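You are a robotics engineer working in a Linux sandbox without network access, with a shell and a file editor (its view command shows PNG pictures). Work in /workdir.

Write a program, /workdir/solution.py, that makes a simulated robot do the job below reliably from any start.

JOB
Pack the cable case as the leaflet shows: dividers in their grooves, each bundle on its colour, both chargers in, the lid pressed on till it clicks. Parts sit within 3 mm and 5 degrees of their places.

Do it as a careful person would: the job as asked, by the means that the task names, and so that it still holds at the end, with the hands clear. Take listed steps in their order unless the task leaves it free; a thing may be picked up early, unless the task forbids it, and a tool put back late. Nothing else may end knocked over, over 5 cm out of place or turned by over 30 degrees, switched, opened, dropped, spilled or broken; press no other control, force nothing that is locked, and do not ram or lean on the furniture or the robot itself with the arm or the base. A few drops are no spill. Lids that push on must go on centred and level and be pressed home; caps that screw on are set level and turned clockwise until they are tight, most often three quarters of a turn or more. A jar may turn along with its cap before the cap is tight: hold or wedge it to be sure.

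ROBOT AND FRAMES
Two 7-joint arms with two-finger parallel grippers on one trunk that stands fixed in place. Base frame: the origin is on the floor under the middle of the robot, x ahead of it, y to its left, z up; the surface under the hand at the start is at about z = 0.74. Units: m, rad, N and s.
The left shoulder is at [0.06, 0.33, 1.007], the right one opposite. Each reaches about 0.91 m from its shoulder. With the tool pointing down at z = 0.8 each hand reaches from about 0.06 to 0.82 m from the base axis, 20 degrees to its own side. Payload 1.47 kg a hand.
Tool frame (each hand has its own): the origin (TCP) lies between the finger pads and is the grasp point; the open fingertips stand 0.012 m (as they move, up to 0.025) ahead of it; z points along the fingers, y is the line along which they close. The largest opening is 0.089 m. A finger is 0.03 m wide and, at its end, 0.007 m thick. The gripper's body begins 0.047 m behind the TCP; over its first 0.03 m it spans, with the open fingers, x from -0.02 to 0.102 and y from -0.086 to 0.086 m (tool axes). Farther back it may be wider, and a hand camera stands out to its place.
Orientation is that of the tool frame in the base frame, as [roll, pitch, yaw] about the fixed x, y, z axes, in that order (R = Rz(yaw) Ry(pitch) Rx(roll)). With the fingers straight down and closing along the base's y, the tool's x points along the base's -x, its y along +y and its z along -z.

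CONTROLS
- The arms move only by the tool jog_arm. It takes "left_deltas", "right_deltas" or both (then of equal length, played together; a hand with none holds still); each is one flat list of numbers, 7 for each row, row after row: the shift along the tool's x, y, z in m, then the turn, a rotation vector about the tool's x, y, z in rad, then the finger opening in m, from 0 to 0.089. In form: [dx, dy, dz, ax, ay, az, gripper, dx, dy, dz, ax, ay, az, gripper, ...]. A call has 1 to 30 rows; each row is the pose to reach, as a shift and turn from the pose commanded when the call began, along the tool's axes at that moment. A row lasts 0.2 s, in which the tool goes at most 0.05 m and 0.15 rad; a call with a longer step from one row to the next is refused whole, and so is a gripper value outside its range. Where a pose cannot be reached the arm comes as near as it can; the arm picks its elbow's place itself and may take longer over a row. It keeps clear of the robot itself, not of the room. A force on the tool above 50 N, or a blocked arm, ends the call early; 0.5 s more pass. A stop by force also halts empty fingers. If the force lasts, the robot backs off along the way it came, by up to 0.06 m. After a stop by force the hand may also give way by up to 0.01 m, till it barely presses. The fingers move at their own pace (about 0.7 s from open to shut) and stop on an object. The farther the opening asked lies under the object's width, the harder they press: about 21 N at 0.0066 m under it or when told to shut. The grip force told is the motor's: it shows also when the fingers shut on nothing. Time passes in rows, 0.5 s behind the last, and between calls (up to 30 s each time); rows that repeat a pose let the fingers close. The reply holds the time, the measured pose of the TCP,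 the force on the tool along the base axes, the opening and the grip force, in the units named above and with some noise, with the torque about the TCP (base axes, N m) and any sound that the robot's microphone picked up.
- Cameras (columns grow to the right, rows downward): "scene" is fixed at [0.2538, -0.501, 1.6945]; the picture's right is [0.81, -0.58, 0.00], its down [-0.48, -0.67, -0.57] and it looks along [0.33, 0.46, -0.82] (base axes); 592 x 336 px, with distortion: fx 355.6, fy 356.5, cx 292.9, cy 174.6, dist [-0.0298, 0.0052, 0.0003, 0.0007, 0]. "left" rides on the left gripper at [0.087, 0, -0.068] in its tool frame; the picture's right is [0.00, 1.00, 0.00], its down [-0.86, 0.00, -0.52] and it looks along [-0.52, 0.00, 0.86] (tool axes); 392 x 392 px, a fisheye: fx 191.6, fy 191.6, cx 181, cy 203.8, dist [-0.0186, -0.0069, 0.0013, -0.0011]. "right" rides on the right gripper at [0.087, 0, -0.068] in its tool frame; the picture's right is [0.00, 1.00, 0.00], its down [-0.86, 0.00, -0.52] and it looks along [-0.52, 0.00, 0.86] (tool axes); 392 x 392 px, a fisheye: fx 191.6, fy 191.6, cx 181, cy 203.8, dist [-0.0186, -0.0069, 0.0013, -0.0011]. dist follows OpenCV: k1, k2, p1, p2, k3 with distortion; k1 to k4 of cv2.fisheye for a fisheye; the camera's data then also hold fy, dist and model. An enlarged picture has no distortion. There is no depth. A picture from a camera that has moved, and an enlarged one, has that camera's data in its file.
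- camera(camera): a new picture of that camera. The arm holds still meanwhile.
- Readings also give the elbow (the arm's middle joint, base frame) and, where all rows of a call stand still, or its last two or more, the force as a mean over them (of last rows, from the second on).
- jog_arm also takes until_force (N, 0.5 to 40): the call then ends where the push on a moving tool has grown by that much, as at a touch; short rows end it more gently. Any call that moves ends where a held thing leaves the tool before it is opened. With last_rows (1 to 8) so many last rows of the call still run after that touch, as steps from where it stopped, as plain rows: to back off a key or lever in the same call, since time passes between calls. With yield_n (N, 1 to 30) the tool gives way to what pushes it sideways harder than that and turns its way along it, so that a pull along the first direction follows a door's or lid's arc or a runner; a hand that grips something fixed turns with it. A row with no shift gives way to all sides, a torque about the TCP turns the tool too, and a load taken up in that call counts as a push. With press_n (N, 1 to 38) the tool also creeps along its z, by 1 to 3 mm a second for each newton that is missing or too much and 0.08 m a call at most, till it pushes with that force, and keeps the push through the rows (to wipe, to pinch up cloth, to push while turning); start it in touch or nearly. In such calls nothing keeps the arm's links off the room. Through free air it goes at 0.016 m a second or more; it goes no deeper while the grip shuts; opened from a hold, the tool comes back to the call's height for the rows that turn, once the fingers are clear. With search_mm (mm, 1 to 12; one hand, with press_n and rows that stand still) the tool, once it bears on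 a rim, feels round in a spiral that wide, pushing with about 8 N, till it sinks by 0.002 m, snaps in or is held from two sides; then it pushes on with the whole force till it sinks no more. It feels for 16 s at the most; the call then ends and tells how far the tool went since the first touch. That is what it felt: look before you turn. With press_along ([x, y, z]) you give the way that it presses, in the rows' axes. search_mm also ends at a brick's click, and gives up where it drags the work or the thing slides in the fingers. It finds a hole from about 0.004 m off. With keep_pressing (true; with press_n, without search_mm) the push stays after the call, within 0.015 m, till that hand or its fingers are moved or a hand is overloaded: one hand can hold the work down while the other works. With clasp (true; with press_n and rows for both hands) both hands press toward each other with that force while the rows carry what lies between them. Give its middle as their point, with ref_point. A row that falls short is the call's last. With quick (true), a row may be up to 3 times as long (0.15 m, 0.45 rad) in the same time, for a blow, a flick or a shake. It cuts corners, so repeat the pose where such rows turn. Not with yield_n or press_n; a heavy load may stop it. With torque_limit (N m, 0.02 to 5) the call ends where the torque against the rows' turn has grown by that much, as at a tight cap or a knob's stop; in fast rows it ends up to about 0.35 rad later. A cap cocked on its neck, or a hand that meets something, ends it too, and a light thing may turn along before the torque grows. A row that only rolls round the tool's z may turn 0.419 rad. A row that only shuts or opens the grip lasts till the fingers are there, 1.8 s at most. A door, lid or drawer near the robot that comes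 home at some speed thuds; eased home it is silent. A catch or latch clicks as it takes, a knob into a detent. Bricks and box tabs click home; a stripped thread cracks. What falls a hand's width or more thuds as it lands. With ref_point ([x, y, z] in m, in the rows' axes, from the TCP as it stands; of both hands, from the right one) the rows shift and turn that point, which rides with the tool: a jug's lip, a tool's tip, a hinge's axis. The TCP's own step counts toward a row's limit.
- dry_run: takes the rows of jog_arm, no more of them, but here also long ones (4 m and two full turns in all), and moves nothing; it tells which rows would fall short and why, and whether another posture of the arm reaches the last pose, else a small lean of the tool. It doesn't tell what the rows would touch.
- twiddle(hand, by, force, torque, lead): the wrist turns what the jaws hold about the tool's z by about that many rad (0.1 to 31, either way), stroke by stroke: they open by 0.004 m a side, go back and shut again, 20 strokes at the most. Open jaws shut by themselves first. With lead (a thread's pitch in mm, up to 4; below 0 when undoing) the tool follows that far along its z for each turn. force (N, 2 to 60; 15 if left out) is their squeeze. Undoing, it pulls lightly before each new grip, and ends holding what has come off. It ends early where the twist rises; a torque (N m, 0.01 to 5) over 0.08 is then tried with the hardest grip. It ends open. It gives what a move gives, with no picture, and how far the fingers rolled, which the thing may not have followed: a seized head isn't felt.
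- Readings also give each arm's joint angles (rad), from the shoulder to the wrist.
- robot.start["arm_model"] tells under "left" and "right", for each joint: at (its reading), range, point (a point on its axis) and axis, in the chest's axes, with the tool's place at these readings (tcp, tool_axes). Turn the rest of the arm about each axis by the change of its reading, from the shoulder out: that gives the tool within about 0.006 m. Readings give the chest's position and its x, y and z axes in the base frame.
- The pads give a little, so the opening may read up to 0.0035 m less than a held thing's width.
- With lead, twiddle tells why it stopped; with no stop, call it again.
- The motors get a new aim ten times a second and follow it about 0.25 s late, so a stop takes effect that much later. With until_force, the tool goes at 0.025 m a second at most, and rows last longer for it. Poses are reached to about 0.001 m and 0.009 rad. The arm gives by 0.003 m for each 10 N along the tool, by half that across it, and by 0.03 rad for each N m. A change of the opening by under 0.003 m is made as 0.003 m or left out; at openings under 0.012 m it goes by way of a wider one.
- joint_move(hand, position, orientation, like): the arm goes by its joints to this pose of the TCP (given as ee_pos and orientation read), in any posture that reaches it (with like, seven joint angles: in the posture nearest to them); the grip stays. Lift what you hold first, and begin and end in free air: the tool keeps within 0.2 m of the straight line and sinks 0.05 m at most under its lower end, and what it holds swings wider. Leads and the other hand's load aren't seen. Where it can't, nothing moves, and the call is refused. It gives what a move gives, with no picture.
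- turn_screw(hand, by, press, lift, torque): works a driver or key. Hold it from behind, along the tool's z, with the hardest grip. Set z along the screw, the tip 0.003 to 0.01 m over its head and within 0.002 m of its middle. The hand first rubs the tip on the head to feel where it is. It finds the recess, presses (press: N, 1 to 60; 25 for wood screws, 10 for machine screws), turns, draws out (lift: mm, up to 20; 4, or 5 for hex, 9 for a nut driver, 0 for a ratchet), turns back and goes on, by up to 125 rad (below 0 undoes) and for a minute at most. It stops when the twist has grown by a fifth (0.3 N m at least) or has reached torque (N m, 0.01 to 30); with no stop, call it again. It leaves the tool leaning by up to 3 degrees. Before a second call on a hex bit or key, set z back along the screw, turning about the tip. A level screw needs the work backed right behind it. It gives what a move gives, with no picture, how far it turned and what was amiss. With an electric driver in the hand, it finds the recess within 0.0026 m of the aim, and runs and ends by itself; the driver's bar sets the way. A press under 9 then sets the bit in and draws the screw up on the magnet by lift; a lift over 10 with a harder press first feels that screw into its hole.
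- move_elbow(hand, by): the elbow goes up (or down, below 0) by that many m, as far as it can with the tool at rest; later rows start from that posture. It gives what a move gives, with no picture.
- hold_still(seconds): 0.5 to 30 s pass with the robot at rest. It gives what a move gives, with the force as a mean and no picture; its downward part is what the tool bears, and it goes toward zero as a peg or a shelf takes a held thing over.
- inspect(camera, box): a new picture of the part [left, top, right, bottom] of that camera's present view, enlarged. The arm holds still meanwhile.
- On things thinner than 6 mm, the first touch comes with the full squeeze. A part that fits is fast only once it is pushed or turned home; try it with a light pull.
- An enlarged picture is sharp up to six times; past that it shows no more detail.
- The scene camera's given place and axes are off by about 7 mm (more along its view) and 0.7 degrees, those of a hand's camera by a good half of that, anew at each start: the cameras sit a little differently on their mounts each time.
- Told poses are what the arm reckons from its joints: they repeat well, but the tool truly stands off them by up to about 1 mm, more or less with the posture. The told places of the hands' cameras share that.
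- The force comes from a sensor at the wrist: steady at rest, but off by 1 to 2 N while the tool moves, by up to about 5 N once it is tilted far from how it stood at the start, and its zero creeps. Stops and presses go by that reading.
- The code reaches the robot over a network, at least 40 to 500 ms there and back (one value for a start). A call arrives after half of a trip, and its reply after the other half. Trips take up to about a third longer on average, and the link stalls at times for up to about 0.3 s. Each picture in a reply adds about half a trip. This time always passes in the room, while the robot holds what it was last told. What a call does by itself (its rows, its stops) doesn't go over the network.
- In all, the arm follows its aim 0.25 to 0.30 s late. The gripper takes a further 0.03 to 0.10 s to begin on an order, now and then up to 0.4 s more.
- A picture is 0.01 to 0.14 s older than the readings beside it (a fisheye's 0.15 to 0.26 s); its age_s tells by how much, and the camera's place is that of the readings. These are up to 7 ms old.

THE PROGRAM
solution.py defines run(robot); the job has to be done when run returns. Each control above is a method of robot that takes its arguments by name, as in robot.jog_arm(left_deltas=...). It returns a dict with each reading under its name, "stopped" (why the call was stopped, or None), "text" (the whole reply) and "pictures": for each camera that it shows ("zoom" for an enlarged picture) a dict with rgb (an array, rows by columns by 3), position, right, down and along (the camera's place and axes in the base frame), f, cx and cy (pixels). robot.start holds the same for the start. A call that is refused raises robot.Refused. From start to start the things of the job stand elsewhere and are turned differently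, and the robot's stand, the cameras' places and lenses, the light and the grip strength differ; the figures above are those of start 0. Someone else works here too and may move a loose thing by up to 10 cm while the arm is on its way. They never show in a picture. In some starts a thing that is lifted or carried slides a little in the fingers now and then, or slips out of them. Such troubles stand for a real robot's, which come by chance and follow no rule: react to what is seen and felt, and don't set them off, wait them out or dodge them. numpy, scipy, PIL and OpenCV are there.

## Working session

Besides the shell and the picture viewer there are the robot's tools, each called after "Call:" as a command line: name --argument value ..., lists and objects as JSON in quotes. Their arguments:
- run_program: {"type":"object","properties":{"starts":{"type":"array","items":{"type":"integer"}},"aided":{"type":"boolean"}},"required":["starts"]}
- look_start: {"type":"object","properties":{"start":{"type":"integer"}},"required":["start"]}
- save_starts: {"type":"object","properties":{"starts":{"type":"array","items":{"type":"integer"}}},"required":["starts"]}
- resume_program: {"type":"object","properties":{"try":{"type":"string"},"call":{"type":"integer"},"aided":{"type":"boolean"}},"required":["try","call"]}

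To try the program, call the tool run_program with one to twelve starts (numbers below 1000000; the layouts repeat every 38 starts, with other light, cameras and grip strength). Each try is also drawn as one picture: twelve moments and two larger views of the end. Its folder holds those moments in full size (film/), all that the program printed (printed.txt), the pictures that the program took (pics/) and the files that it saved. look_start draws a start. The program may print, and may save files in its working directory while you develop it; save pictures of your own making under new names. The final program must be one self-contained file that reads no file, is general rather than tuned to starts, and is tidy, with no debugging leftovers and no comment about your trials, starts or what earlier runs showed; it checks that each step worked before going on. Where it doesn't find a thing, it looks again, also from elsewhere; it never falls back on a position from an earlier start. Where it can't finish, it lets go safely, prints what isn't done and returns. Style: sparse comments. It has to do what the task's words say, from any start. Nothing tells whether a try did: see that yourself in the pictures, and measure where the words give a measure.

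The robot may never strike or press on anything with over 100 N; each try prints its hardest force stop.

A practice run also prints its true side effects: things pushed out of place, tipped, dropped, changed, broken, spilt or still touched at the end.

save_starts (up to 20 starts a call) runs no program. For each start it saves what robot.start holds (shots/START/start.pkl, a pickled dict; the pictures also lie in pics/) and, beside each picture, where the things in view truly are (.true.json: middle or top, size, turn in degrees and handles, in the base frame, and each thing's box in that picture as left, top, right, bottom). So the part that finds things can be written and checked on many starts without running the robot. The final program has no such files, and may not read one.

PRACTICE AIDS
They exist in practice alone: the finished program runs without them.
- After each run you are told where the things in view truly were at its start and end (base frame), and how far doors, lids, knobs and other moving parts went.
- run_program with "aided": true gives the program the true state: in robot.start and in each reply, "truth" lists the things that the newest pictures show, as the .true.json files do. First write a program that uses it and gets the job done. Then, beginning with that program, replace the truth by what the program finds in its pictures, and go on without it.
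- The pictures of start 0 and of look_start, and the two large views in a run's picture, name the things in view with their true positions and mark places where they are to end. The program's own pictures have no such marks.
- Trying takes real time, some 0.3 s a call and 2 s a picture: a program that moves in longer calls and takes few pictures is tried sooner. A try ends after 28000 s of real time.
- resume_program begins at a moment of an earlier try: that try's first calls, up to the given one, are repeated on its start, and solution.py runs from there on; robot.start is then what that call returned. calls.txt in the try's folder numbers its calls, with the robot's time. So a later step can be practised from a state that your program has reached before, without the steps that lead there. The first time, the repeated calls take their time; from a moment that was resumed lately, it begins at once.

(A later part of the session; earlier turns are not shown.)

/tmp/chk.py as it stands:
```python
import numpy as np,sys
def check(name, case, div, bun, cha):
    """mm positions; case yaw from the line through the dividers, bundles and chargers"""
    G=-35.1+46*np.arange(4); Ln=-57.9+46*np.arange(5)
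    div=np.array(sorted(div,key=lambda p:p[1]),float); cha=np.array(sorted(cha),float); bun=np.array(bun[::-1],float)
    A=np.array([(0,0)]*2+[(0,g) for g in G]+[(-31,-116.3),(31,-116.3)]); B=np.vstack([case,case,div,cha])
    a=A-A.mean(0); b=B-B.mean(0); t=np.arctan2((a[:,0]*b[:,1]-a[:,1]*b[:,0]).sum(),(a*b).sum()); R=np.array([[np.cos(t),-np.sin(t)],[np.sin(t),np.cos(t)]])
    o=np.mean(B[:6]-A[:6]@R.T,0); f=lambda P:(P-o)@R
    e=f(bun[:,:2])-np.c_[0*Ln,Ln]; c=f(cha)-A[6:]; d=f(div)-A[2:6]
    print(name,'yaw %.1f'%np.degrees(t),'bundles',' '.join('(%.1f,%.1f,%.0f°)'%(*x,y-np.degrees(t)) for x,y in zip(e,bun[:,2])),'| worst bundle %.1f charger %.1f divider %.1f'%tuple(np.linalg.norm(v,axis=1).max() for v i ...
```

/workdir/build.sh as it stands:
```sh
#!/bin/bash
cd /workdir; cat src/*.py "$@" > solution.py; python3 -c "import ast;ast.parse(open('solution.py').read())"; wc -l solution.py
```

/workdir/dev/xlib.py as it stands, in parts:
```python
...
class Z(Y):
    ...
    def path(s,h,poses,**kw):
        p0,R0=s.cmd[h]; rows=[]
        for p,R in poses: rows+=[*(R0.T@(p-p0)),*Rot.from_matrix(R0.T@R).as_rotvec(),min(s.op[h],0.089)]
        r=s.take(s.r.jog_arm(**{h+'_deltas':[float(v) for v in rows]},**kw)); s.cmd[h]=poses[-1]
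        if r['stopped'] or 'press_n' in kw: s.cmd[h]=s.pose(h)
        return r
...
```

Call:
resume_program --try "051_start102" --call 436

```text
start 102: the program ran to its end; ended at 751 s after 6 calls; force stops 0; side effects: none; picture: runs/057_start102/film.png
truly, at the start (base frame, m): case divider middle [0.51, -0.24, 0.766], turned -90.0 degrees; case divider middle [0.546, -0.24, 0.766], turned -90.0 degrees; case divider middle [0.582, -0.24, 0.766], turned -90.0 degrees; case divider middle [0.618, -0.24, 0.766], turned -90.0 degrees; cable bundle middle [0.604, 0.399, 0.759], turned -121.0 degrees; cable bundle middle [0.686, 0.428, 0.757], turned -94.0 degrees; cable bundle middle [0.514, 0.399, 0.759], turned -90.0 degrees; cable bundle middle [0.561, 0.275, 0.761], turned -5.0 degrees; cable bundle middle [0.716, 0.252, 0.761], turned 0.0 degrees; travel charger middle [0.68, -0.216, 0.759], turned -42.0 degrees; travel charger middle [0.763, -0.251, 0.759], turned -174.0 degrees; case lid middle [0.718, 0.04, 0.762], turned -90.0 degrees; cable case middle [0.545, 0.04, 0.766], turned -90.0 degrees; green work board middle [0.628, 0.04, 0.75], turned -90.0 degrees; orange t-shirt middle [0.537, -0.485, 0.767], its own corners (two of the hem, then the upper outer ends) [[0.528, -0.524, 0.746], [0.546, -0.538, 0.745], [0.628, -0.492, 0.746], [0.458, -0.581, 0.745]], the middle of its top edge [0.488, -0.481, 0.745], 25% lying open
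truly, at the end (base frame, m): case divider middle [0.55, 0.145, 0.767], turned 179.0 degrees; case divider middle [0.55, 0.099, 0.767], turned 179.0 degrees; case divider middle [0.549, 0.008, 0.767], turned 180.0 degrees; case divider middle [0.549, 0.053, 0.767], turned 179.0 degrees; cable bundle middle [0.551, 0.169, 0.765], turned -1.0 degrees; cable bundle middle [0.55, 0.123, 0.765], turned 1.0 degrees; cable bundle middle [0.55, 0.077, 0.765], turned 2.0 degrees; cable bundle middle [0.564, 0.275, 0.761], turned -5.0 degrees; cable bundle middle [0.716, 0.252, 0.761], turned 0.0 degrees; travel charger middle [0.68, -0.216, 0.759], turned -42.0 degrees; travel charger middle [0.763, -0.251, 0.759], turned -174.0 degrees; case lid middle [0.718, 0.04, 0.762], turned -90.0 degrees; cable case middle [0.549, 0.042, 0.766], turned -91.0 degrees; green work board middle [0.628, 0.04, 0.75], turned -90.0 degrees; orange t-shirt middle [0.537, -0.485, 0.767], its own corners (two of the hem, then the upper outer ends) [[0.528, -0.524, 0.746], [0.546, -0.538, 0.745], [0.628, -0.492, 0.746], [0.458, -0.581, 0.745]], the middle of its top edge [0.488, -0.481, 0.745], 25% lying open; laundry basket middle [0.55, -0.492, 0.76], turned -90.0 degrees
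start 737.4 [0.5118, 0.2823, 0.8452] err 7.5 [3.5, 3.8, 3.8] 0.0112 None
up 738.7 [0.5071, 0.2789, 0.8841] err 1.1 [-0.3, -0.1, -1.0] 0.0112 None
settled 740.5 [0.5072, 0.2789, 0.8849] err 0.0 [0.3, 0.3, -0.4] 0.0112 None
carried 742.4 [0.5055, 0.279, 0.8162] err 1.0 [-1.0, 0.2, -2.6] 0.0112 None
felt 747.2 [0.5105, 0.279, 0.7947] err 2.8 [0.3, 0.6, 0.4] 0.0112 stopped in row 18 (left hand): the force on the tool changed by as much as was asked; the commanded pose now lies on the row's line, as far along as the tool got
open 748.4 [0.5105, 0.2789, 0.7947] err 2.8 [0.5, 0.4, -0.4] 0.0211 None
back 750.5 [0.511, 0.2789, 0.8444] err 1.0 [0.1, 0.5, -0.5] 0.0211 None
```

```bash
cd /workdir && ./build.sh && cp solution.py /tmp/sol_058.py && rm -rf /tmp/src_058 && cp -r src /tmp/src_058 && awk 'length > 120' solution.py | wc -l
```

```text
2005 solution.py
0
```

Call:
run_program --starts '[110,111,112,113,114,115,116,117,118,119,120,121]'

```text
start 110: the program ran to its end; ended at 1104 s after 683 calls; force stops 0; side effects: none; picture: runs/058_start110/film.png
truly, at the start (base frame, m): case divider middle [0.51, -0.19, 0.766], turned -90.0 degrees; case divider middle [0.546, -0.19, 0.766], turned -90.0 degrees; case divider middle [0.582, -0.19, 0.766], turned -90.0 degrees; case divider middle [0.618, -0.19, 0.766], turned -90.0 degrees; cable bundle middle [0.716, 0.371, 0.761], turned 3.0 degrees; cable bundle middle [0.74, 0.466, 0.758], turned -118.0 degrees; cable bundle middle [0.538, 0.443, 0.761], turned 67.0 degrees; cable bundle middle [0.538, 0.296, 0.761], turned 172.0 degrees; cable bundle middle [0.716, 0.302, 0.761], turned 0.0 degrees; travel charger middle [0.77, -0.141, 0.759], turned 47.0 degrees; travel charger middle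 [0.673, -0.223, 0.759], turned 176.0 degrees; case lid middle [0.718, 0.09, 0.762], turned -90.0 degrees; cable case middle [0.545, 0.09, 0.766], turned -90.0 degrees; green work board middle [0.628, 0.09, 0.75], turned -90.0 degrees; orange t-shirt middle [0.537, -0.435, 0.767], its own corners (two of the hem, then the upper outer ends) [[0.528, -0.474, 0.746], [0.546, -0.488, 0.745], [0.628, -0.442, 0.746], [0.458, -0.531, 0.745]], the middle of its top edge [0.488, -0.431, 0.745], 25% lying open; laundry basket middle [0.55, -0.442, 0.76], turned -90.0 degrees
truly, at the end (base frame, m): case divider middle [0.552, 0.192, 0.767], turned 0.0 degrees; case divider middle [0.552, 0.145, 0.767], turned 180.0 degrees; case divider middle [0.552, 0.053, 0.767], turned 180.0 degrees; case divider middle [0.552, 0.1, 0.767], turned 180.0 degrees; cable bundle middle [0.553, 0.214, 0.765], turned -3.0 degrees; cable bundle middle [0.553, 0.168, 0.765], turned 0.0 degrees; cable bundle middle [0.552, 0.123, 0.765], turned 2.0 degrees; cable bundle middle [0.553, 0.077, 0.765], turned 0.0 degrees; cable bundle middle [0.551, 0.031, 0.765], turned -2.0 degrees; travel charger middle [0.52, -0.027, 0.763], turned -90.0 degrees; travel charger middle [0.582, -0.028, 0.763], turned 90.0 degrees; case lid middle [0.552, 0.089, 0.791], turned -90.0 degrees; orange t-shirt middle [0.537, -0.435, 0.767], its own corners (two of the hem, then the upper outer ends) [[0.528, -0.474, 0.746], [0.546, -0.488, 0.745], [0.628, -0.442, 0.746], [0.458, -0.531, 0.745]], the middle of its top edge [0.488, -0.431, 0.745], 25% lying open; laundry basket middle [0.55, -0.442, 0.76], turned -90.0 degrees; cable case middle [0.552, 0.089, 0.766], turned -90.0 degrees
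set_divider: the right arm stopped in row 8 (right hand): the held thing left the tool; the commanded pose is now the measured one
set_divider: the right arm stopped in row 8 (right hand): the held thing left the tool; the commanded pose is now the measured one

start 111: the program ran to its end; ended at 932 s after 585 calls; force stops 0; side effects: none; picture: runs/058_start111/film.png
truly, at the start (base frame, m): case divider middle [0.51, -0.09, 0.766], turned -90.0 degrees; case divider middle [0.546, -0.09, 0.766], turned -90.0 degrees; case divider middle [0.582, -0.09, 0.766], turned -90.0 degrees; case divider middle [0.618, -0.09, 0.766], turned -90.0 degrees; cable bundle middle [0.716, 0.471, 0.761], turned 3.0 degrees; cable bundle middle [0.654, 0.564, 0.758], turned -38.0 degrees; cable bundle middle [0.519, 0.575, 0.757], turned -149.0 degrees; cable bundle middle [0.563, 0.389, 0.761], turned -6.0 degrees; cable bundle middle [0.716, 0.402, 0.761], turned 0.0 degrees; travel charger middle [0.758, -0.063, 0.759], turned 37.0 degrees; travel charger middle [0.684, -0.145, 0.759], turned 134.0 degrees; case lid middle [0.718, 0.19, 0.762], turned -90.0 degrees; cable case middle [0.545, 0.19, 0.766], turned -90.0 degrees; orange t-shirt middle [0.537, -0.335, 0.767], its own corners (two of the hem, then the upper outer ends) [[0.528, -0.374, 0.746], [0.546, -0.388, 0.745], [0.628, -0.342, 0.746], [0.458, -0.431, 0.745]], the middle of its top edge [0.489, -0.331, 0.745], 25% lying open; green work board middle [0.628, 0.19, 0.75], turned -90.0 degrees; laundry basket middle [0.55, -0.342, 0.76], turned -90.0 degrees
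truly, at the end (base frame, m): case divider middle [0.553, 0.287, 0.767], turned 180.0 degrees; case divider middle [0.553, 0.242, 0.767], turned 180.0 degrees; case divider middle [0.553, 0.196, 0.767], turned 0.0 degrees; case divider middle [0.553, 0.15, 0.767], turned -180.0 degrees; cable bundle middle [0.552, 0.31, 0.765], turned -2.0 degrees; cable bundle middle [0.553, 0.264, 0.765], turned 1.0 degrees; cable bundle middle [0.551, 0.22, 0.765], turned 3.0 degrees; cable bundle middle [0.552, 0.173, 0.765], turned 1.0 degrees; cable bundle middle [0.552, 0.127, 0.765], turned -1.0 degrees; travel charger middle [0.521, 0.068, 0.763], turned -90.0 degrees; travel charger middle [0.583, 0.069, 0.763], turned 90.0 degrees; case lid middle [0.552, 0.185, 0.791], turned -90.0 degrees; orange t-shirt middle [0.537, -0.335, 0.767], its own corners (two of the hem, then the upper outer ends) [[0.528, -0.374, 0.746], [0.546, -0.388, 0.745], [0.628, -0.342, 0.746], [0.458, -0.431, 0.745]], the middle of its top edge [0.489, -0.331, 0.745], 25% lying open; laundry basket middle [0.55, -0.342, 0.76], turned -90.0 degrees; cable case middle [0.552, 0.185, 0.766], turned -90.0 degrees; green work board middle [0.628, 0.19, 0.75], turned -90.0 degrees

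start 112: the program ran to its end; ended at 745 s after 502 calls; force stops 0; side effects: none; picture: runs/058_start112/film.png
truly, at the start (base frame, m): case divider middle [0.51, -0.24, 0.766], turned -90.0 degrees; case divider middle [0.546, -0.24, 0.766], turned -90.0 degrees; case divider middle [0.582, -0.24, 0.766], turned -90.0 degrees; case divider middle [0.618, -0.24, 0.766], turned -90.0 degrees; cable bundle middle [0.716, 0.321, 0.761], turned 3.0 degrees; cable bundle middle [0.705, 0.39, 0.761], turned -2.0 degrees; cable bundle middle [0.497, 0.423, 0.757], turned -81.0 degrees; cable bundle middle [0.536, 0.276, 0.761], turned -150.0 degrees; cable bundle middle [0.716, 0.252, 0.761], turned 0.0 degrees; travel charger middle [0.729, -0.184, 0.759], turned 146.0 degrees; travel charger middle [0.675, -0.274, 0.759], turned -60.0 degrees; case lid middle [0.718, 0.04, 0.762], turned -90.0 degrees; cable case middle [0.545, 0.04, 0.766], turned -90.0 degrees; green work board middle [0.628, 0.04, 0.75], turned -90.0 degrees
truly, at the end (base frame, m): case divider middle [0.551, 0.144, 0.767], turned 180.0 degrees; case divider middle [0.55, 0.098, 0.767], turned 180.0 degrees; case divider middle [0.55, 0.006, 0.767], turned 180.0 degrees; case divider middle [0.55, 0.052, 0.767], turned 180.0 degrees; cable bundle middle [0.551, 0.167, 0.765], turned -2.0 degrees; cable bundle middle [0.55, 0.121, 0.765], turned 1.0 degrees; cable bundle middle [0.549, 0.075, 0.765], turned 2.0 degrees; cable bundle middle [0.549, 0.03, 0.765], turned 0.0 degrees; cable bundle middle [0.549, -0.015, 0.765], turned -1.0 degrees; travel charger middle [0.518, -0.075, 0.763], turned -90.0 degrees; travel charger middle [0.581, -0.075, 0.763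], turned 90.0 degrees; case lid middle [0.55, 0.041, 0.791], turned -90.0 degrees; orange t-shirt middle [0.537, -0.485, 0.767], its own corners (two of the hem, then the upper outer ends) [[0.528, -0.524, 0.746], [0.546, -0.538, 0.745], [0.628, -0.492, 0.746], [0.458, -0.581, 0.745]], the middle of its top edge [0.488, -0.481, 0.745], 25% lying open; laundry basket middle [0.55, -0.492, 0.76], turned -90.0 degrees; cable case middle [0.55, 0.041, 0.766], turned -90.0 degrees

start 113: the program ran to its end; ended at 921 s after 572 calls; force stops 0; side effects: none; picture: runs/058_start113/film.png
truly, at the start (base frame, m): case divider middle [0.56, -0.29, 0.766], turned -90.0 degrees; case divider middle [0.596, -0.29, 0.766], turned -90.0 degrees; case divider middle [0.632, -0.29, 0.766], turned -90.0 degrees; case divider middle [0.668, -0.29, 0.766], turned -90.0 degrees; cable bundle middle [0.766, 0.271, 0.761], turned 3.0 degrees; cable bundle middle [0.755, 0.34, 0.761], turned -2.0 degrees; cable bundle middle [0.629, 0.335, 0.761], turned -119.0 degrees; cable bundle middle [0.611, 0.225, 0.761], turned -5.0 degrees; cable bundle middle [0.766, 0.202, 0.761], turned 0.0 degrees; travel charger middle [0.782, -0.227, 0.759], turned -102.0 degrees; travel charger middle [0.787, -0.327, 0.759], turned 38.0 degrees; case lid middle [0.768, -0.01, 0.762], turned -90.0 degrees; cable case middle [0.594, -0.01, 0.766], turned -90.0 degrees; orange t-shirt middle [0.587, -0.535, 0.767], its own corners (two of the hem, then the upper outer ends) [[0.578, -0.574, 0.746], [0.596, -0.588, 0.745], [0.678, -0.542, 0.746], [0.508, -0.631, 0.745]], the middle of its top edge [0.538, -0.531, 0.745], 25% lying open; laundry basket middle [0.6, -0.542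, 0.76], turned -90.0 degrees; green work board middle [0.678, -0.01, 0.75], turned -90.0 degrees
truly, at the end (base frame, m): case divider middle [0.6, 0.091, 0.767], turned 180.0 degrees; case divider middle [0.601, 0.045, 0.767], turned 180.0 degrees; case divider middle [0.6, -0.047, 0.767], turned 180.0 degrees; case divider middle [0.601, -0.001, 0.767], turned 180.0 degrees; cable bundle middle [0.601, 0.114, 0.765], turned -1.0 degrees; cable bundle middle [0.6, 0.069, 0.765], turned 2.0 degrees; cable bundle middle [0.601, 0.024, 0.765], turned 3.0 degrees; cable bundle middle [0.6, -0.023, 0.765], turned 0.0 degrees; cable bundle middle [0.6, -0.071, 0.765], turned 0.0 degrees; travel charger middle [0.57, -0.128, 0.763], turned -90.0 degrees; travel charger middle [0.632, -0.129, 0.763], turned 90.0 degrees; case lid middle [0.6, -0.012, 0.791], turned -90.0 degrees; orange t-shirt middle [0.587, -0.535, 0.767], its own corners (two of the hem, then the upper outer ends) [[0.578, -0.574, 0.746], [0.596, -0.588, 0.745], [0.678, -0.542, 0.746], [0.508, -0.631, 0.745]], the middle of its top edge [0.538, -0.531, 0.745], 25% lying open; laundry basket middle [0.6, -0.542, 0.76], turned -90.0 degrees
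set_divider: the right arm stopped in row 7 (right hand): the held thing left the tool; the commanded pose is now the measured one

start 114: the program ran to its end; ended at 921 s after 521 calls; force stops 0; side effects: none; picture: runs/058_start114/film.png
truly, at the start (base frame, m): case divider middle [0.51, -0.29, 0.766], turned -90.0 degrees; case divider middle [0.546, -0.29, 0.766], turned -90.0 degrees; case divider middle [0.582, -0.29, 0.766], turned -90.0 degrees; case divider middle [0.618, -0.29, 0.766], turned -90.0 degrees; cable bundle middle [0.765, 0.31, 0.761], turned -71.0 degrees; cable bundle middle [0.498, 0.37, 0.761], turned -177.0 degrees; cable bundle middle [0.653, 0.344, 0.761], turned 30.0 degrees; cable bundle middle [0.543, 0.261, 0.761], turned 106.0 degrees; cable bundle middle [0.716, 0.202, 0.761], turned 0.0 degrees; travel charger middle [0.458, -0.335, 0.759], turned 158.0 degrees; travel charger middle [0.75, -0.345, 0.759], turned 24.0 degrees; case lid middle [0.718, -0.01, 0.762], turned -90.0 degrees; cable case middle [0.544, -0.01, 0.766], turned -90.0 degrees; green work board middle [0.628, -0.01, 0.75], turned -90.0 degrees
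truly, at the end (base frame, m): case divider middle [0.552, 0.092, 0.767], turned 180.0 degrees; case divider middle [0.551, 0.045, 0.767], turned 180.0 degrees; case divider middle [0.551, -0.046, 0.767], turned 180.0 degrees; case divider middle [0.551, -0.001, 0.767], turned 180.0 degrees; cable bundle middle [0.552, 0.115, 0.765], turned -1.0 degrees; cable bundle middle [0.551, 0.07, 0.765], turned 2.0 degrees; cable bundle middle [0.551, 0.023, 0.765], turned 1.0 degrees; cable bundle middle [0.551, -0.024, 0.765], turned 0.0 degrees; cable bundle middle [0.551, -0.068, 0.765], turned -2.0 degrees; travel charger middle [0.582, -0.128, 0.763], turned 90.0 degrees; travel charger middle [0.52, -0.127, 0.763], turned -90.0 degrees; case lid middle [0.551, -0.012, 0.791], turned -90.0 degrees; orange t-shirt middle [0.537, -0.535, 0.767], its own corners (two of the hem, then the upper outer ends) [[0.528, -0.574, 0.746], [0.546, -0.588, 0.745], [0.628, -0.542, 0.746], [0.458, -0.631, 0.745]], the middle of its top edge [0.488, -0.531, 0.745], 25% lying open; laundry basket middle [0.55, -0.542, 0.76], turned -90.0 degrees; cable case middle [0.551, -0.012, 0.766], turned -90.0 degrees

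start 115: the program ran to its end; ended at 758 s after 502 calls; force stops 0; side effects: none; picture: runs/058_start115/film.png
truly, at the start (base frame, m): case divider middle [0.51, -0.24, 0.766], turned -90.0 degrees; case divider middle [0.546, -0.24, 0.766], turned -90.0 degrees; case divider middle [0.582, -0.24, 0.766], turned -90.0 degrees; case divider middle [0.618, -0.24, 0.766], turned -90.0 degrees; cable bundle middle [0.716, 0.321, 0.761], turned 3.0 degrees; cable bundle middle [0.731, 0.42, 0.758], turned 74.0 degrees; cable bundle middle [0.556, 0.384, 0.761], turned 23.0 degrees; cable bundle middle [0.532, 0.23, 0.761], turned 178.0 degrees; cable bundle middle [0.716, 0.252, 0.761], turned 0.0 degrees; travel charger middle [0.723, -0.17, 0.759], turned 80.0 degrees; travel charger middle [0.736, -0.299, 0.759], turned -65.0 degrees; case lid middle [0.718, 0.04, 0.762], turned -90.0 degrees; cable case middle [0.545, 0.04, 0.766], turned -90.0 degrees; green work board middle [0.628, 0.04, 0.75], turned -90.0 degrees; orange t-shirt middle [0.537, -0.485, 0.767], its own corners (two of the hem, then the upper outer ends) [[0.528, -0.524, 0.746], [0.546, -0.538, 0.745], [0.628, -0.492, 0.746], [0.458, -0.581, 0.745]], the middle of its top edge [0.488, -0.481, 0.745], 25% lying open; laundry basket middle [0.55, -0.492, 0.76], turned -90.0 degrees
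truly, at the end (base frame, m): case divider middle [0.55, 0.142, 0.767], turned 179.0 degrees; case divider middle [0.549, 0.096, 0.767], turned 179.0 degrees; case divider middle [0.548, 0.05, 0.767], turned 179.0 degrees; case divider middle [0.547, 0.004, 0.767], turned 179.0 degrees; cable bundle middle [0.55, 0.166, 0.765], turned -3.0 degrees; cable bundle middle [0.549, 0.118, 0.765], turned -1.0 degrees; cable bundle middle [0.549, 0.072, 0.765], turned 1.0 degrees; cable bundle middle [0.549, 0.027, 0.765], turned 0.0 degrees; cable bundle middle [0.547, -0.019, 0.765], turned -2.0 degrees; travel charger middle [0.515, -0.077, 0.763], turned -91.0 degrees; travel charger middle [0.578, -0.078, 0.763], turned 90.0 degrees; case lid middle [0.548, 0.039, 0.791], turned -91.0 degrees; orange t-shirt middle [0.537, -0.485, 0.767], its own corners (two of the hem, then the upper outer ends) [[0.528, -0.524, 0.746], [0.546, -0.538, 0.745], [0.628, -0.492, 0.746], [0.458, -0.581, 0.745]], the middle of its top edge [0.488, -0.481, 0.745], 25% lying open; laundry basket middle [0.55, -0.492, 0.76], turned -90.0 degrees; cable case middle [0.548, 0.039, 0.766], turned -91.0 degrees

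start 116: the program ran to its end; ended at 887 s after 550 calls; force stops 0; side effects: none; picture: runs/058_start116/film.png
truly, at the start (base frame, m): case divider middle [0.51, -0.29, 0.766], turned -90.0 degrees; case divider middle [0.546, -0.29, 0.766], turned -90.0 degrees; case divider middle [0.582, -0.29, 0.766], turned -90.0 degrees; case divider middle [0.618, -0.29, 0.766], turned -90.0 degrees; cable bundle middle [0.716, 0.271, 0.761], turned 3.0 degrees; cable bundle middle [0.753, 0.368, 0.758], turned -107.0 degrees; cable bundle middle [0.487, 0.371, 0.758], turned -85.0 degrees; cable bundle middle [0.561, 0.225, 0.761], turned -5.0 degrees; cable bundle middle [0.736, 0.181, 0.761], turned 0.0 degrees; travel charger middle [0.693, -0.217, 0.759], turned 40.0 degrees; travel charger middle [0.766, -0.321, 0.759], turned 167.0 degrees; case lid middle [0.718, -0.01, 0.762], turned -90.0 degrees; cable case middle [0.544, -0.01, 0.766], turned -90.0 degrees; green work board middle [0.628, -0.01, 0.75], turned -90.0 degrees; orange t-shirt middle [0.537, -0.535, 0.767], its own corners (two of the hem, then the upper outer ends) [[0.528, -0.574, 0.746], [0.546, -0.588, 0.745], [0.628, -0.542, 0.746], [0.458, -0.631, 0.745]], the middle of its top edge [0.488, -0.531, 0.745], 25% lying open; laundry basket middle [0.55, -0.542, 0.76], turned -90.0 degrees
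truly, at the end (base frame, m): case divider middle [0.551, 0.09, 0.767], turned 180.0 degrees; case divider middle [0.551, -0.002, 0.767], turned 180.0 degrees; case divider middle [0.552, -0.048, 0.767], turned 180.0 degrees; case divider middle [0.551, 0.043, 0.767], turned 180.0 degrees; cable bundle middle [0.552, 0.113, 0.765], turned -1.0 degrees; cable bundle middle [0.551, 0.066, 0.765], turned 1.0 degrees; cable bundle middle [0.55, 0.021, 0.765], turned 2.0 degrees; cable bundle middle [0.551, -0.026, 0.765], turned 0.0 degrees; cable bundle middle [0.551, -0.071, 0.765], turned -2.0 degrees; travel charger middle [0.521, -0.13, 0.763], turned -90.0 degrees; travel charger middle [0.583, -0.129, 0.763], turned 90.0 degrees; case lid middle [0.551, -0.013, 0.791], turned -90.0 degrees; orange t-shirt middle [0.537, -0.535, 0.767], its own corners (two of the hem, then the upper outer ends) [[0.528, -0.574, 0.746], [0.546, -0.588, 0.745], [0.628, -0.542, 0.746], [0.458, -0.631, 0.745]], the middle of its top edge [0.488, -0.531, 0.745], 25% lying open; laundry basket middle [0.55, -0.542, 0.76], turned -90.0 degrees; cable case middle [0.551, -0.013, 0.766], turned -90.0 degrees

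start 117: the program ran to its end; ended at 1333 s after 831 calls; force stops 0; side effects: none; picture: runs/058_start117/film.png
truly, at the start (base frame, m): case divider middle [0.51, -0.34, 0.766], turned -90.0 degrees; case divider middle [0.546, -0.34, 0.766], turned -90.0 degrees; case divider middle [0.582, -0.34, 0.766], turned -90.0 degrees; case divider middle [0.618, -0.34, 0.766], turned -90.0 degrees; cable bundle middle [0.716, 0.221, 0.761], turned 3.0 degrees; cable bundle middle [0.705, 0.29, 0.761], turned -2.0 degrees; cable bundle middle [0.601, 0.319, 0.757], turned 73.0 degrees; cable bundle middle [0.523, 0.162, 0.761], turned 151.0 degrees; cable bundle middle [0.684, 0.152, 0.761], turned -4.0 degrees; travel charger middle [0.668, -0.272, 0.759], turned -103.0 degrees; travel charger middle [0.688, -0.403, 0.759], turned -94.0 degrees; case lid middle [0.718, -0.06, 0.762], turned -90.0 degrees; cable case middle [0.544, -0.06, 0.766], turned -90.0 degrees; green work board middle [0.628, -0.06, 0.75], turned -90.0 degrees
truly, at the end (base frame, m): case divider middle [0.557, -0.09, 0.767], turned -2.0 degrees; case divider middle [0.561, 0.048, 0.767], turned -2.0 degrees; case divider middle [0.558, -0.044, 0.767], turned 178.0 degrees; case divider middle [0.559, 0.002, 0.767], turned 178.0 degrees; cable bundle middle [0.562, 0.071, 0.765], turned -3.0 degrees; cable bundle middle [0.559, 0.025, 0.765], turned 0.0 degrees; cable bundle middle [0.558, -0.019, 0.765], turned -4.0 degrees; cable bundle middle [0.557, -0.066, 0.765], turned -1.0 degrees; cable bundle middle [0.556, -0.112, 0.765], turned -3.0 degrees; travel charger middle [0.522, -0.17, 0.763], turned -92.0 degrees; travel charger middle [0.585, -0.172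, 0.763], turned 88.0 degrees; case lid middle [0.557, -0.055, 0.791], turned -92.0 degrees; orange t-shirt middle [0.537, -0.585, 0.767], its own corners (two of the hem, then the upper outer ends) [[0.528, -0.624, 0.746], [0.546, -0.638, 0.745], [0.628, -0.592, 0.746], [0.458, -0.681, 0.745]], the middle of its top edge [0.488, -0.581, 0.745], 25% lying open; laundry basket middle [0.55, -0.592, 0.76], turned -90.0 degrees; cable case middle [0.557, -0.055, 0.766], turned -92.0 degrees
set_divider: the divider is not down in its grooves
set_divider: the divider did not find its second groove
set_divider: the divider did not find its second groove
set_divider: the divider is not down in its grooves

start 118: the program ran to its end; ended at 907 s after 565 calls; force stops 0; side effects: none; picture: runs/058_start118/film.png
truly, at the start (base frame, m): case divider middle [0.51, -0.24, 0.766], turned -90.0 degrees; case divider middle [0.546, -0.24, 0.766], turned -90.0 degrees; case divider middle [0.582, -0.24, 0.766], turned -90.0 degrees; case divider middle [0.618, -0.24, 0.766], turned -90.0 degrees; cable bundle middle [0.716, 0.321, 0.761], turned 3.0 degrees; cable bundle middle [0.764, 0.421, 0.758], turned -79.0 degrees; cable bundle middle [0.592, 0.418, 0.757], turned -140.0 degrees; cable bundle middle [0.585, 0.254, 0.761], turned 162.0 degrees; cable bundle middle [0.716, 0.252, 0.761], turned 0.0 degrees; travel charger middle [0.678, -0.214, 0.759], turned -83.0 degrees; travel charger middle [0.668, -0.288, 0.759], turned 113.0 degrees; case lid middle [0.718, 0.04, 0.762], turned -90.0 degrees; cable case middle [0.545, 0.04, 0.766], turned -90.0 degrees; orange t-shirt middle [0.537, -0.485, 0.767], its own corners (two of the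 hem, then the upper outer ends) [[0.528, -0.524, 0.746], [0.546, -0.538, 0.745], [0.628, -0.492, 0.746], [0.458, -0.581, 0.745]], the middle of its top edge [0.488, -0.481, 0.745], 25% lying open; laundry basket middle [0.55, -0.492, 0.76], turned -90.0 degrees; green work board middle [0.628, 0.04, 0.75], turned -90.0 degrees
truly, at the end (base frame, m): case divider middle [0.55, 0.141, 0.767], turned 180.0 degrees; case divider middle [0.55, 0.094, 0.767], turned 180.0 degrees; case divider middle [0.549, 0.002, 0.767], turned 180.0 degrees; case divider middle [0.549, 0.048, 0.767], turned 180.0 degrees; cable bundle middle [0.55, 0.163, 0.765], turned -2.0 degrees; cable bundle middle [0.549, 0.117, 0.765], turned 1.0 degrees; cable bundle middle [0.549, 0.073, 0.765], turned -3.0 degrees; cable bundle middle [0.549, 0.025, 0.765], turned 0.0 degrees; cable bundle middle [0.548, -0.02, 0.765], turned -2.0 degrees; travel charger middle [0.519, -0.079, 0.763], turned -90.0 degrees; travel charger middle [0.58, -0.079, 0.763], turned 90.0 degrees; case lid middle [0.549, 0.037, 0.791], turned -90.0 degrees; orange t-shirt middle [0.537, -0.485, 0.767], its own corners (two of the hem, then the upper outer ends) [[0.528, -0.524, 0.746], [0.546, -0.538, 0.745], [0.628, -0.492, 0.746], [0.458, -0.581, 0.745]], the middle of its top edge [0.488, -0.481, 0.745], 25% lying open; laundry basket middle [0.55, -0.492, 0.76], turned -90.0 degrees; cable case middle [0.549, 0.037, 0.766], turned -90.0 degrees

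start 119: the program ran to its end; ended at 740 s after 474 calls; force stops 0; side effects: none; picture: runs/058_start119/film.png
truly, at the start (base frame, m): case divider middle [0.51, -0.29, 0.766], turned -90.0 degrees; case divider middle [0.546, -0.29, 0.766], turned -90.0 degrees; case divider middle [0.582, -0.29, 0.766], turned -90.0 degrees; case divider middle [0.618, -0.29, 0.766], turned -90.0 degrees; cable bundle middle [0.716, 0.271, 0.761], turned 3.0 degrees; cable bundle middle [0.691, 0.384, 0.753], turned -5.0 degrees; cable bundle middle [0.567, 0.34, 0.761], turned 125.0 degrees; cable bundle middle [0.561, 0.225, 0.761], turned -5.0 degrees; cable bundle middle [0.716, 0.202, 0.761], turned 0.0 degrees; travel charger middle [0.7, -0.231, 0.759], turned 83.0 degrees; travel charger middle [0.715, -0.335, 0.759], turned -85.0 degrees; case lid middle [0.718, -0.01, 0.762], turned -90.0 degrees; cable case middle [0.544, -0.01, 0.766], turned -90.0 degrees; green work board middle [0.628, -0.01, 0.75], turned -90.0 degrees; orange t-shirt middle [0.537, -0.535, 0.767], its own corners (two of the hem, then the upper outer ends) [[0.528, -0.574, 0.746], [0.546, -0.588, 0.745], [0.628, -0.542, 0.746], [0.458, -0.631, 0.745]], the middle of its top edge [0.488, -0.531, 0.745], 25% lying open
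truly, at the end (base frame, m): case divider middle [0.551, 0.092, 0.767], turned 180.0 degrees; case divider middle [0.551, 0.047, 0.767], turned 180.0 degrees; case divider middle [0.55, -0.045, 0.767], turned 180.0 degrees; case divider middle [0.55, 0.0, 0.767], turned 180.0 degrees; cable bundle middle [0.552, 0.116, 0.765], turned -1.0 degrees; cable bundle middle [0.552, 0.069, 0.765], turned 0.0 degrees; cable bundle middle [0.55, 0.023, 0.765], turned 2.0 degrees; cable bundle middle [0.55, -0.022, 0.765], turned 0.0 degrees; cable bundle middle [0.55, -0.068, 0.765], turned -1.0 degrees; travel charger middle [0.518, -0.126, 0.763], turned -91.0 degrees; travel charger middle [0.581, -0.127, 0.763], turned 90.0 degrees; case lid middle [0.55, -0.011, 0.791], turned -90.0 degrees; orange t-shirt middle [0.537, -0.535, 0.767], its own corners (two of the hem, then the upper outer ends) [[0.528, -0.574, 0.746], [0.546, -0.588, 0.745], [0.628, -0.542, 0.746], [0.458, -0.631, 0.745]], the middle of its top edge [0.488, -0.531, 0.745], 25% lying open; laundry basket middle [0.55, -0.542, 0.76], turned -90.0 degrees; cable case middle [0.55, -0.011, 0.766], turned -90.0 degrees

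start 120: the program ran to its end; ended at 981 s after 591 calls; force stops 0; side effects: none; picture: runs/058_start120/film.png
truly, at the start (base frame, m): case divider middle [0.56, -0.24, 0.766], turned -90.0 degrees; case divider middle [0.596, -0.24, 0.766], turned -90.0 degrees; case divider middle [0.632, -0.24, 0.766], turned -90.0 degrees; case divider middle [0.668, -0.24, 0.766], turned -90.0 degrees; cable bundle middle [0.766, 0.321, 0.761], turned 3.0 degrees; cable bundle middle [0.784, 0.395, 0.761], turned -149.0 degrees; cable bundle middle [0.678, 0.428, 0.757], turned -83.0 degrees; cable bundle middle [0.634, 0.269, 0.761], turned -88.0 degrees; cable bundle middle [0.766, 0.252, 0.761], turned 0.0 degrees; travel charger middle [0.736, -0.171, 0.759], turned 84.0 degrees; travel charger middle [0.809, -0.276, 0.759], turned 0.0 degrees; case lid middle [0.768, 0.04, 0.762], turned -90.0 degrees; cable case middle [0.595, 0.04, 0.766], turned -90.0 degrees; green work board middle [0.678, 0.04, 0.75], turned -90.0 degrees; orange t-shirt middle [0.587, -0.485, 0.767], its own corners (two of the hem, then the upper outer ends) [[0.578, -0.524, 0.746], [0.596, -0.538, 0.745], [0.678, -0.492, 0.746], [0.508, -0.581, 0.745]], the middle of its top edge [0.538, -0.481, 0.745], 25% lying open; laundry basket middle [0.6, -0.492, 0.76], turned -90.0 degrees
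truly, at the end (base frame, m): case divider middle [0.599, 0.146, 0.767], turned 179.0 degrees; case divider middle [0.598, 0.1, 0.767], turned 179.0 degrees; case divider middle [0.597, 0.053, 0.767], turned 179.0 degrees; case divider middle [0.597, 0.007, 0.767], turned 179.0 degrees; cable bundle middle [0.6, 0.17, 0.765], turned -2.0 degrees; cable bundle middle [0.599, 0.122, 0.765], turned 0.0 degrees; cable bundle middle [0.598, 0.076, 0.765], turned 2.0 degrees; cable bundle middle [0.598, 0.031, 0.765], turned 0.0 degrees; cable bundle middle [0.597, -0.014, 0.765], turned -2.0 degrees; travel charger middle [0.566, -0.073, 0.763], turned -91.0 degrees; travel charger middle [0.628, -0.074, 0.763], turned 89.0 degrees; case lid middle [0.597, 0.042, 0.791], turned -91.0 degrees; orange t-shirt middle [0.587, -0.485, 0.767], its own corners (two of the hem, then the upper outer ends) [[0.578, -0.524, 0.746], [0.596, -0.538, 0.745], [0.678, -0.492, 0.746], [0.508, -0.581, 0.745]], the middle of its top edge [0.538, -0.481, 0.745], 25% lying open; laundry basket middle [0.6, -0.492, 0.76], turned -90.0 degrees
fit_lid: the left arm stopped in row 3 (left hand): the held thing left the tool; the commanded pose is now the measured one

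start 121: the program ran to its end; ended at 943 s after 503 calls; force stops 0; side effects: none; picture: runs/058_start121/film.png
truly, at the start (base frame, m): case divider middle [0.51, -0.24, 0.766], turned -90.0 degrees; case divider middle [0.546, -0.24, 0.766], turned -90.0 degrees; case divider middle [0.582, -0.24, 0.766], turned -90.0 degrees; case divider middle [0.618, -0.24, 0.766], turned -90.0 degrees; cable bundle middle [0.716, 0.321, 0.761], turned 3.0 degrees; cable bundle middle [0.533, 0.373, 0.761], turned -19.0 degrees; cable bundle middle [0.569, 0.233, 0.761], turned 9.0 degrees; cable bundle middle [0.574, 0.306, 0.761], turned 178.0 degrees; cable bundle middle [0.716, 0.252, 0.761], turned 0.0 degrees; travel charger middle [0.681, -0.194, 0.759], turned -49.0 degrees; travel charger middle [0.724, -0.269, 0.759], turned -75.0 degrees; case lid middle [0.708, 0.02, 0.762], turned 92.0 degrees; cable case middle [0.545, 0.04, 0.766], turned -90.0 degrees; green work board middle [0.628, 0.04, 0.75], turned -90.0 degrees; orange t-shirt middle [0.537, -0.485, 0.767], its own corners (two of the hem, then the upper outer ends) [[0.528, -0.524, 0.746], [0.546, -0.538, 0.745], [0.628, -0.492, 0.746], [0.458, -0.581, 0.745]], the middle of its top edge [0.488, -0.481, 0.745], 25% lying open; laundry basket middle [0.55, -0.492, 0.76], turned -90.0 degrees
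truly, at the end (base frame, m): case divider middle [0.553, 0.142, 0.767], turned 179.0 degrees; case divider middle [0.552, 0.096, 0.767], turned 179.0 degrees; case divider middle [0.551, 0.05, 0.767], turned 179.0 degrees; case divider middle [0.551, 0.004, 0.767], turned 179.0 degrees; cable bundle middle [0.552, 0.164, 0.765], turned -2.0 degrees; cable bundle middle [0.551, 0.119, 0.765], turned 1.0 degrees; cable bundle middle [0.55, 0.073, 0.765], turned 1.0 degrees; cable bundle middle [0.551, 0.028, 0.765], turned 0.0 degrees; cable bundle middle [0.549, -0.018, 0.765], turned -2.0 degrees; travel charger middle [0.519, -0.076, 0.763], turned -91.0 degrees; travel charger middle [0.581, -0.077, 0.763], turned 89.0 degrees; case lid middle [0.551, 0.039, 0.791], turned 89.0 degrees; orange t-shirt middle [0.537, -0.485, 0.767], its own corners (two of the hem, then the upper outer ends) [[0.528, -0.524, 0.746], [0.546, -0.538, 0.745], [0.628, -0.492, 0.746], [0.458, -0.581, 0.745]], the middle of its top edge [0.488, -0.481, 0.745], 25% lying open; laundry basket middle [0.55, -0.492, 0.76], turned -90.0 degrees; cable case middle [0.551, 0.039, 0.766], turned -91.0 degrees
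```

```bash
cd /workdir && cat > /tmp/c58.py <<'E'
import sys; sys.path.insert(0,'/tmp')
from chk import check
check(110,(552,89),[(552,192),(552,145),(552,53),(552,100)],[(553,214,-3),(553,168,0),(552,123,2),(553,77,0),(551,31,-2)],[(520,-27),(582,-28)])
check(111,(552,185),[(553,287),(553,242),(553,196),(553,150)],[(552,310,-2),(553,264,1),(551,220,3),(552,173,1),(552,127,-1)],[(521,68),(583,69)])
check(112,(550,41),[(551,144),(550,98),(550,6),(550,52)],[(551,167,-2),(550,121,1),(549,75,2),(549,30,0),(549,-15,-1)],[(518,-75),(581,-75)])
check(113,(600,-12),[(600,91),(601,45),(600,-47),(601,-1)],[(601,114,-1),(600,69,2),(601,24,3),(600,-23,0),(600,-71,0)],[(570,-128),(632,-129)])
check(114,(551,-12),[(552,92),(551,45),(551,-46),(551,-1)],[(552,115,-1),(551,70,2),(551,23,1),(551,-24,0),(551,-68,-2)],[(582,-128),(520,-127)])
check(115,(548,39),[(550,142),(549,96),(548,50),(547,4)],[(550,166,-3),(549,118,-1),(549,72,1),(549,27,0),(547,-19,-2)],[(515,-77),(578,-78)])
check(116,(551,-13),[(551,90),(551,-2),(552,-48),(551,43)],[(552,113,-1),(551,66,1),(550,21,2),(551,-26,0),(551,-71,-2)],[(521,-130),(583,-129)])
check(117,(557,-55),[(557,-90),(561,48),(558,-44),(559,2)],[(562,71,-3),(559,25,0),(558,-19,-4),(557,-66,-1),(556,-112,-3)],[(522,-170),(585,-172)])
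check(118,(549,37),[(550,141),(550,94),(549,2),(549,48)],[(550,163,-2),(549,117,1),(549,73,-3),(549,25,0),(548,-20,-2)],[(519,-79),(580,-79)])
check(119,(550,-11),[(551,92),(551,47),(550,-45),(550,0)],[(552,116,-1),(552,69,0),(550,23,2),(550,-22,0),(550,-68,-1)],[(518,-126),(581,-127)])
check(120,(597,42),[(599,146),(598,100),(597,53),(597,7)],[(600,170,-2),(599,122,0),(598,76,2),(598,31,0),(597,-14,-2)],[(566,-73),(628,-74)])
check(121,(551,39),[(553,142),(552,96),(551,50),(551,4)],[(552,164,-2),(551,119,1),(550,73,1),(551,28,0),(549,-18,-2)],[(519,-76),(581,-77)])
E
python3 /tmp/c58.py; ls runs/058_start117; ls runs/058_start117/pics | wc -l
```

```text
110 yaw -0.3 bundles (-0.6,0.2,-2°) (1.2,0.2,0°) (-0.1,0.2,2°) (0.7,-0.8,0°) (0.4,-0.8,-3°) | worst bundle 1.2 charger 0.5 divider 0.7
111 yaw -0.2 bundles (-0.4,-0.0,-1°) (-0.5,-0.0,1°) (-1.7,1.0,3°) (0.1,-1.0,1°) (-1.0,-1.0,-2°) | worst bundle 2.0 charger 0.7 divider 0.8
112 yaw -0.3 bundles (-0.8,1.8,-1°) (-1.0,0.8,0°) (-1.2,-0.2,2°) (-0.5,-0.2,1°) (0.3,-0.2,-2°) | worst bundle 2.0 charger 0.7 divider 0.4
113 yaw 0.1 bundles (-0.5,-1.2,-0°) (-0.4,0.8,-0°) (0.7,1.8,3°) (-0.2,0.8,2°) (0.9,-0.2,-1°) | worst bundle 2.0 charger 0.9 divider 0.7
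114 yaw -0.2 bundles (0.1,1.5,-2°) (-0.0,-0.5,0°) (-0.2,0.5,1°) (-0.4,1.5,2°) (0.5,0.5,-1°) | worst bundle 1.5 charger 0.9 divider 0.9
115 yaw -0.9 bundles (-0.1,-0.2,-1°) (1.2,-0.2,1°) (0.5,-1.2,2°) (-0.2,-1.2,-0°) (0.1,0.8,-2°) | worst bundle 1.3 charger 0.9 divider 0.4
116 yaw 0.3 bundles (-0.7,0.0,-2°) (-0.4,-1.0,-0°) (-1.1,0.0,2°) (0.2,-1.0,1°) (1.5,-0.0,-1°) | worst bundle 1.5 charger 0.4 divider 0.8
117 yaw -1.9 bundles (0.5,0.8,-1°) (-0.1,0.8,1°) (-0.6,1.8,-2°) (-1.1,-0.2,2°) (0.4,-0.1,-1°) | worst bundle 1.9 charger 0.6 divider 0.7
118 yaw -0.1 bundles (-1.2,0.7,-2°) (-0.3,-0.3,0°) (-0.4,1.7,-3°) (-0.4,-0.3,1°) (0.5,-0.3,-2°) | worst bundle 1.7 charger 0.9 divider 1.0
119 yaw -0.4 bundles (0.3,0.5,-1°) (-0.1,0.5,0°) (-0.4,-0.5,2°) (1.2,-0.5,0°) (0.9,0.5,-1°) | worst bundle 1.3 charger 0.7 divider 0.8
120 yaw -0.4 bundles (0.1,1.5,-2°) (0.8,0.5,0°) (0.4,-0.5,2°) (1.1,-0.5,0°) (1.7,1.5,-2°) | worst bundle 2.3 charger 0.9 divider 1.1
121 yaw -0.7 bundles (-1.5,0.8,-1°) (-0.1,0.8,1°) (-1.6,-0.2,2°) (-1.2,-0.2,2°) (-0.8,-1.2,-1°) | worst bundle 1.7 charger 0.9 divider 0.5
calls.txt
film
film.png
pics
printed.txt
solution.py
278
```

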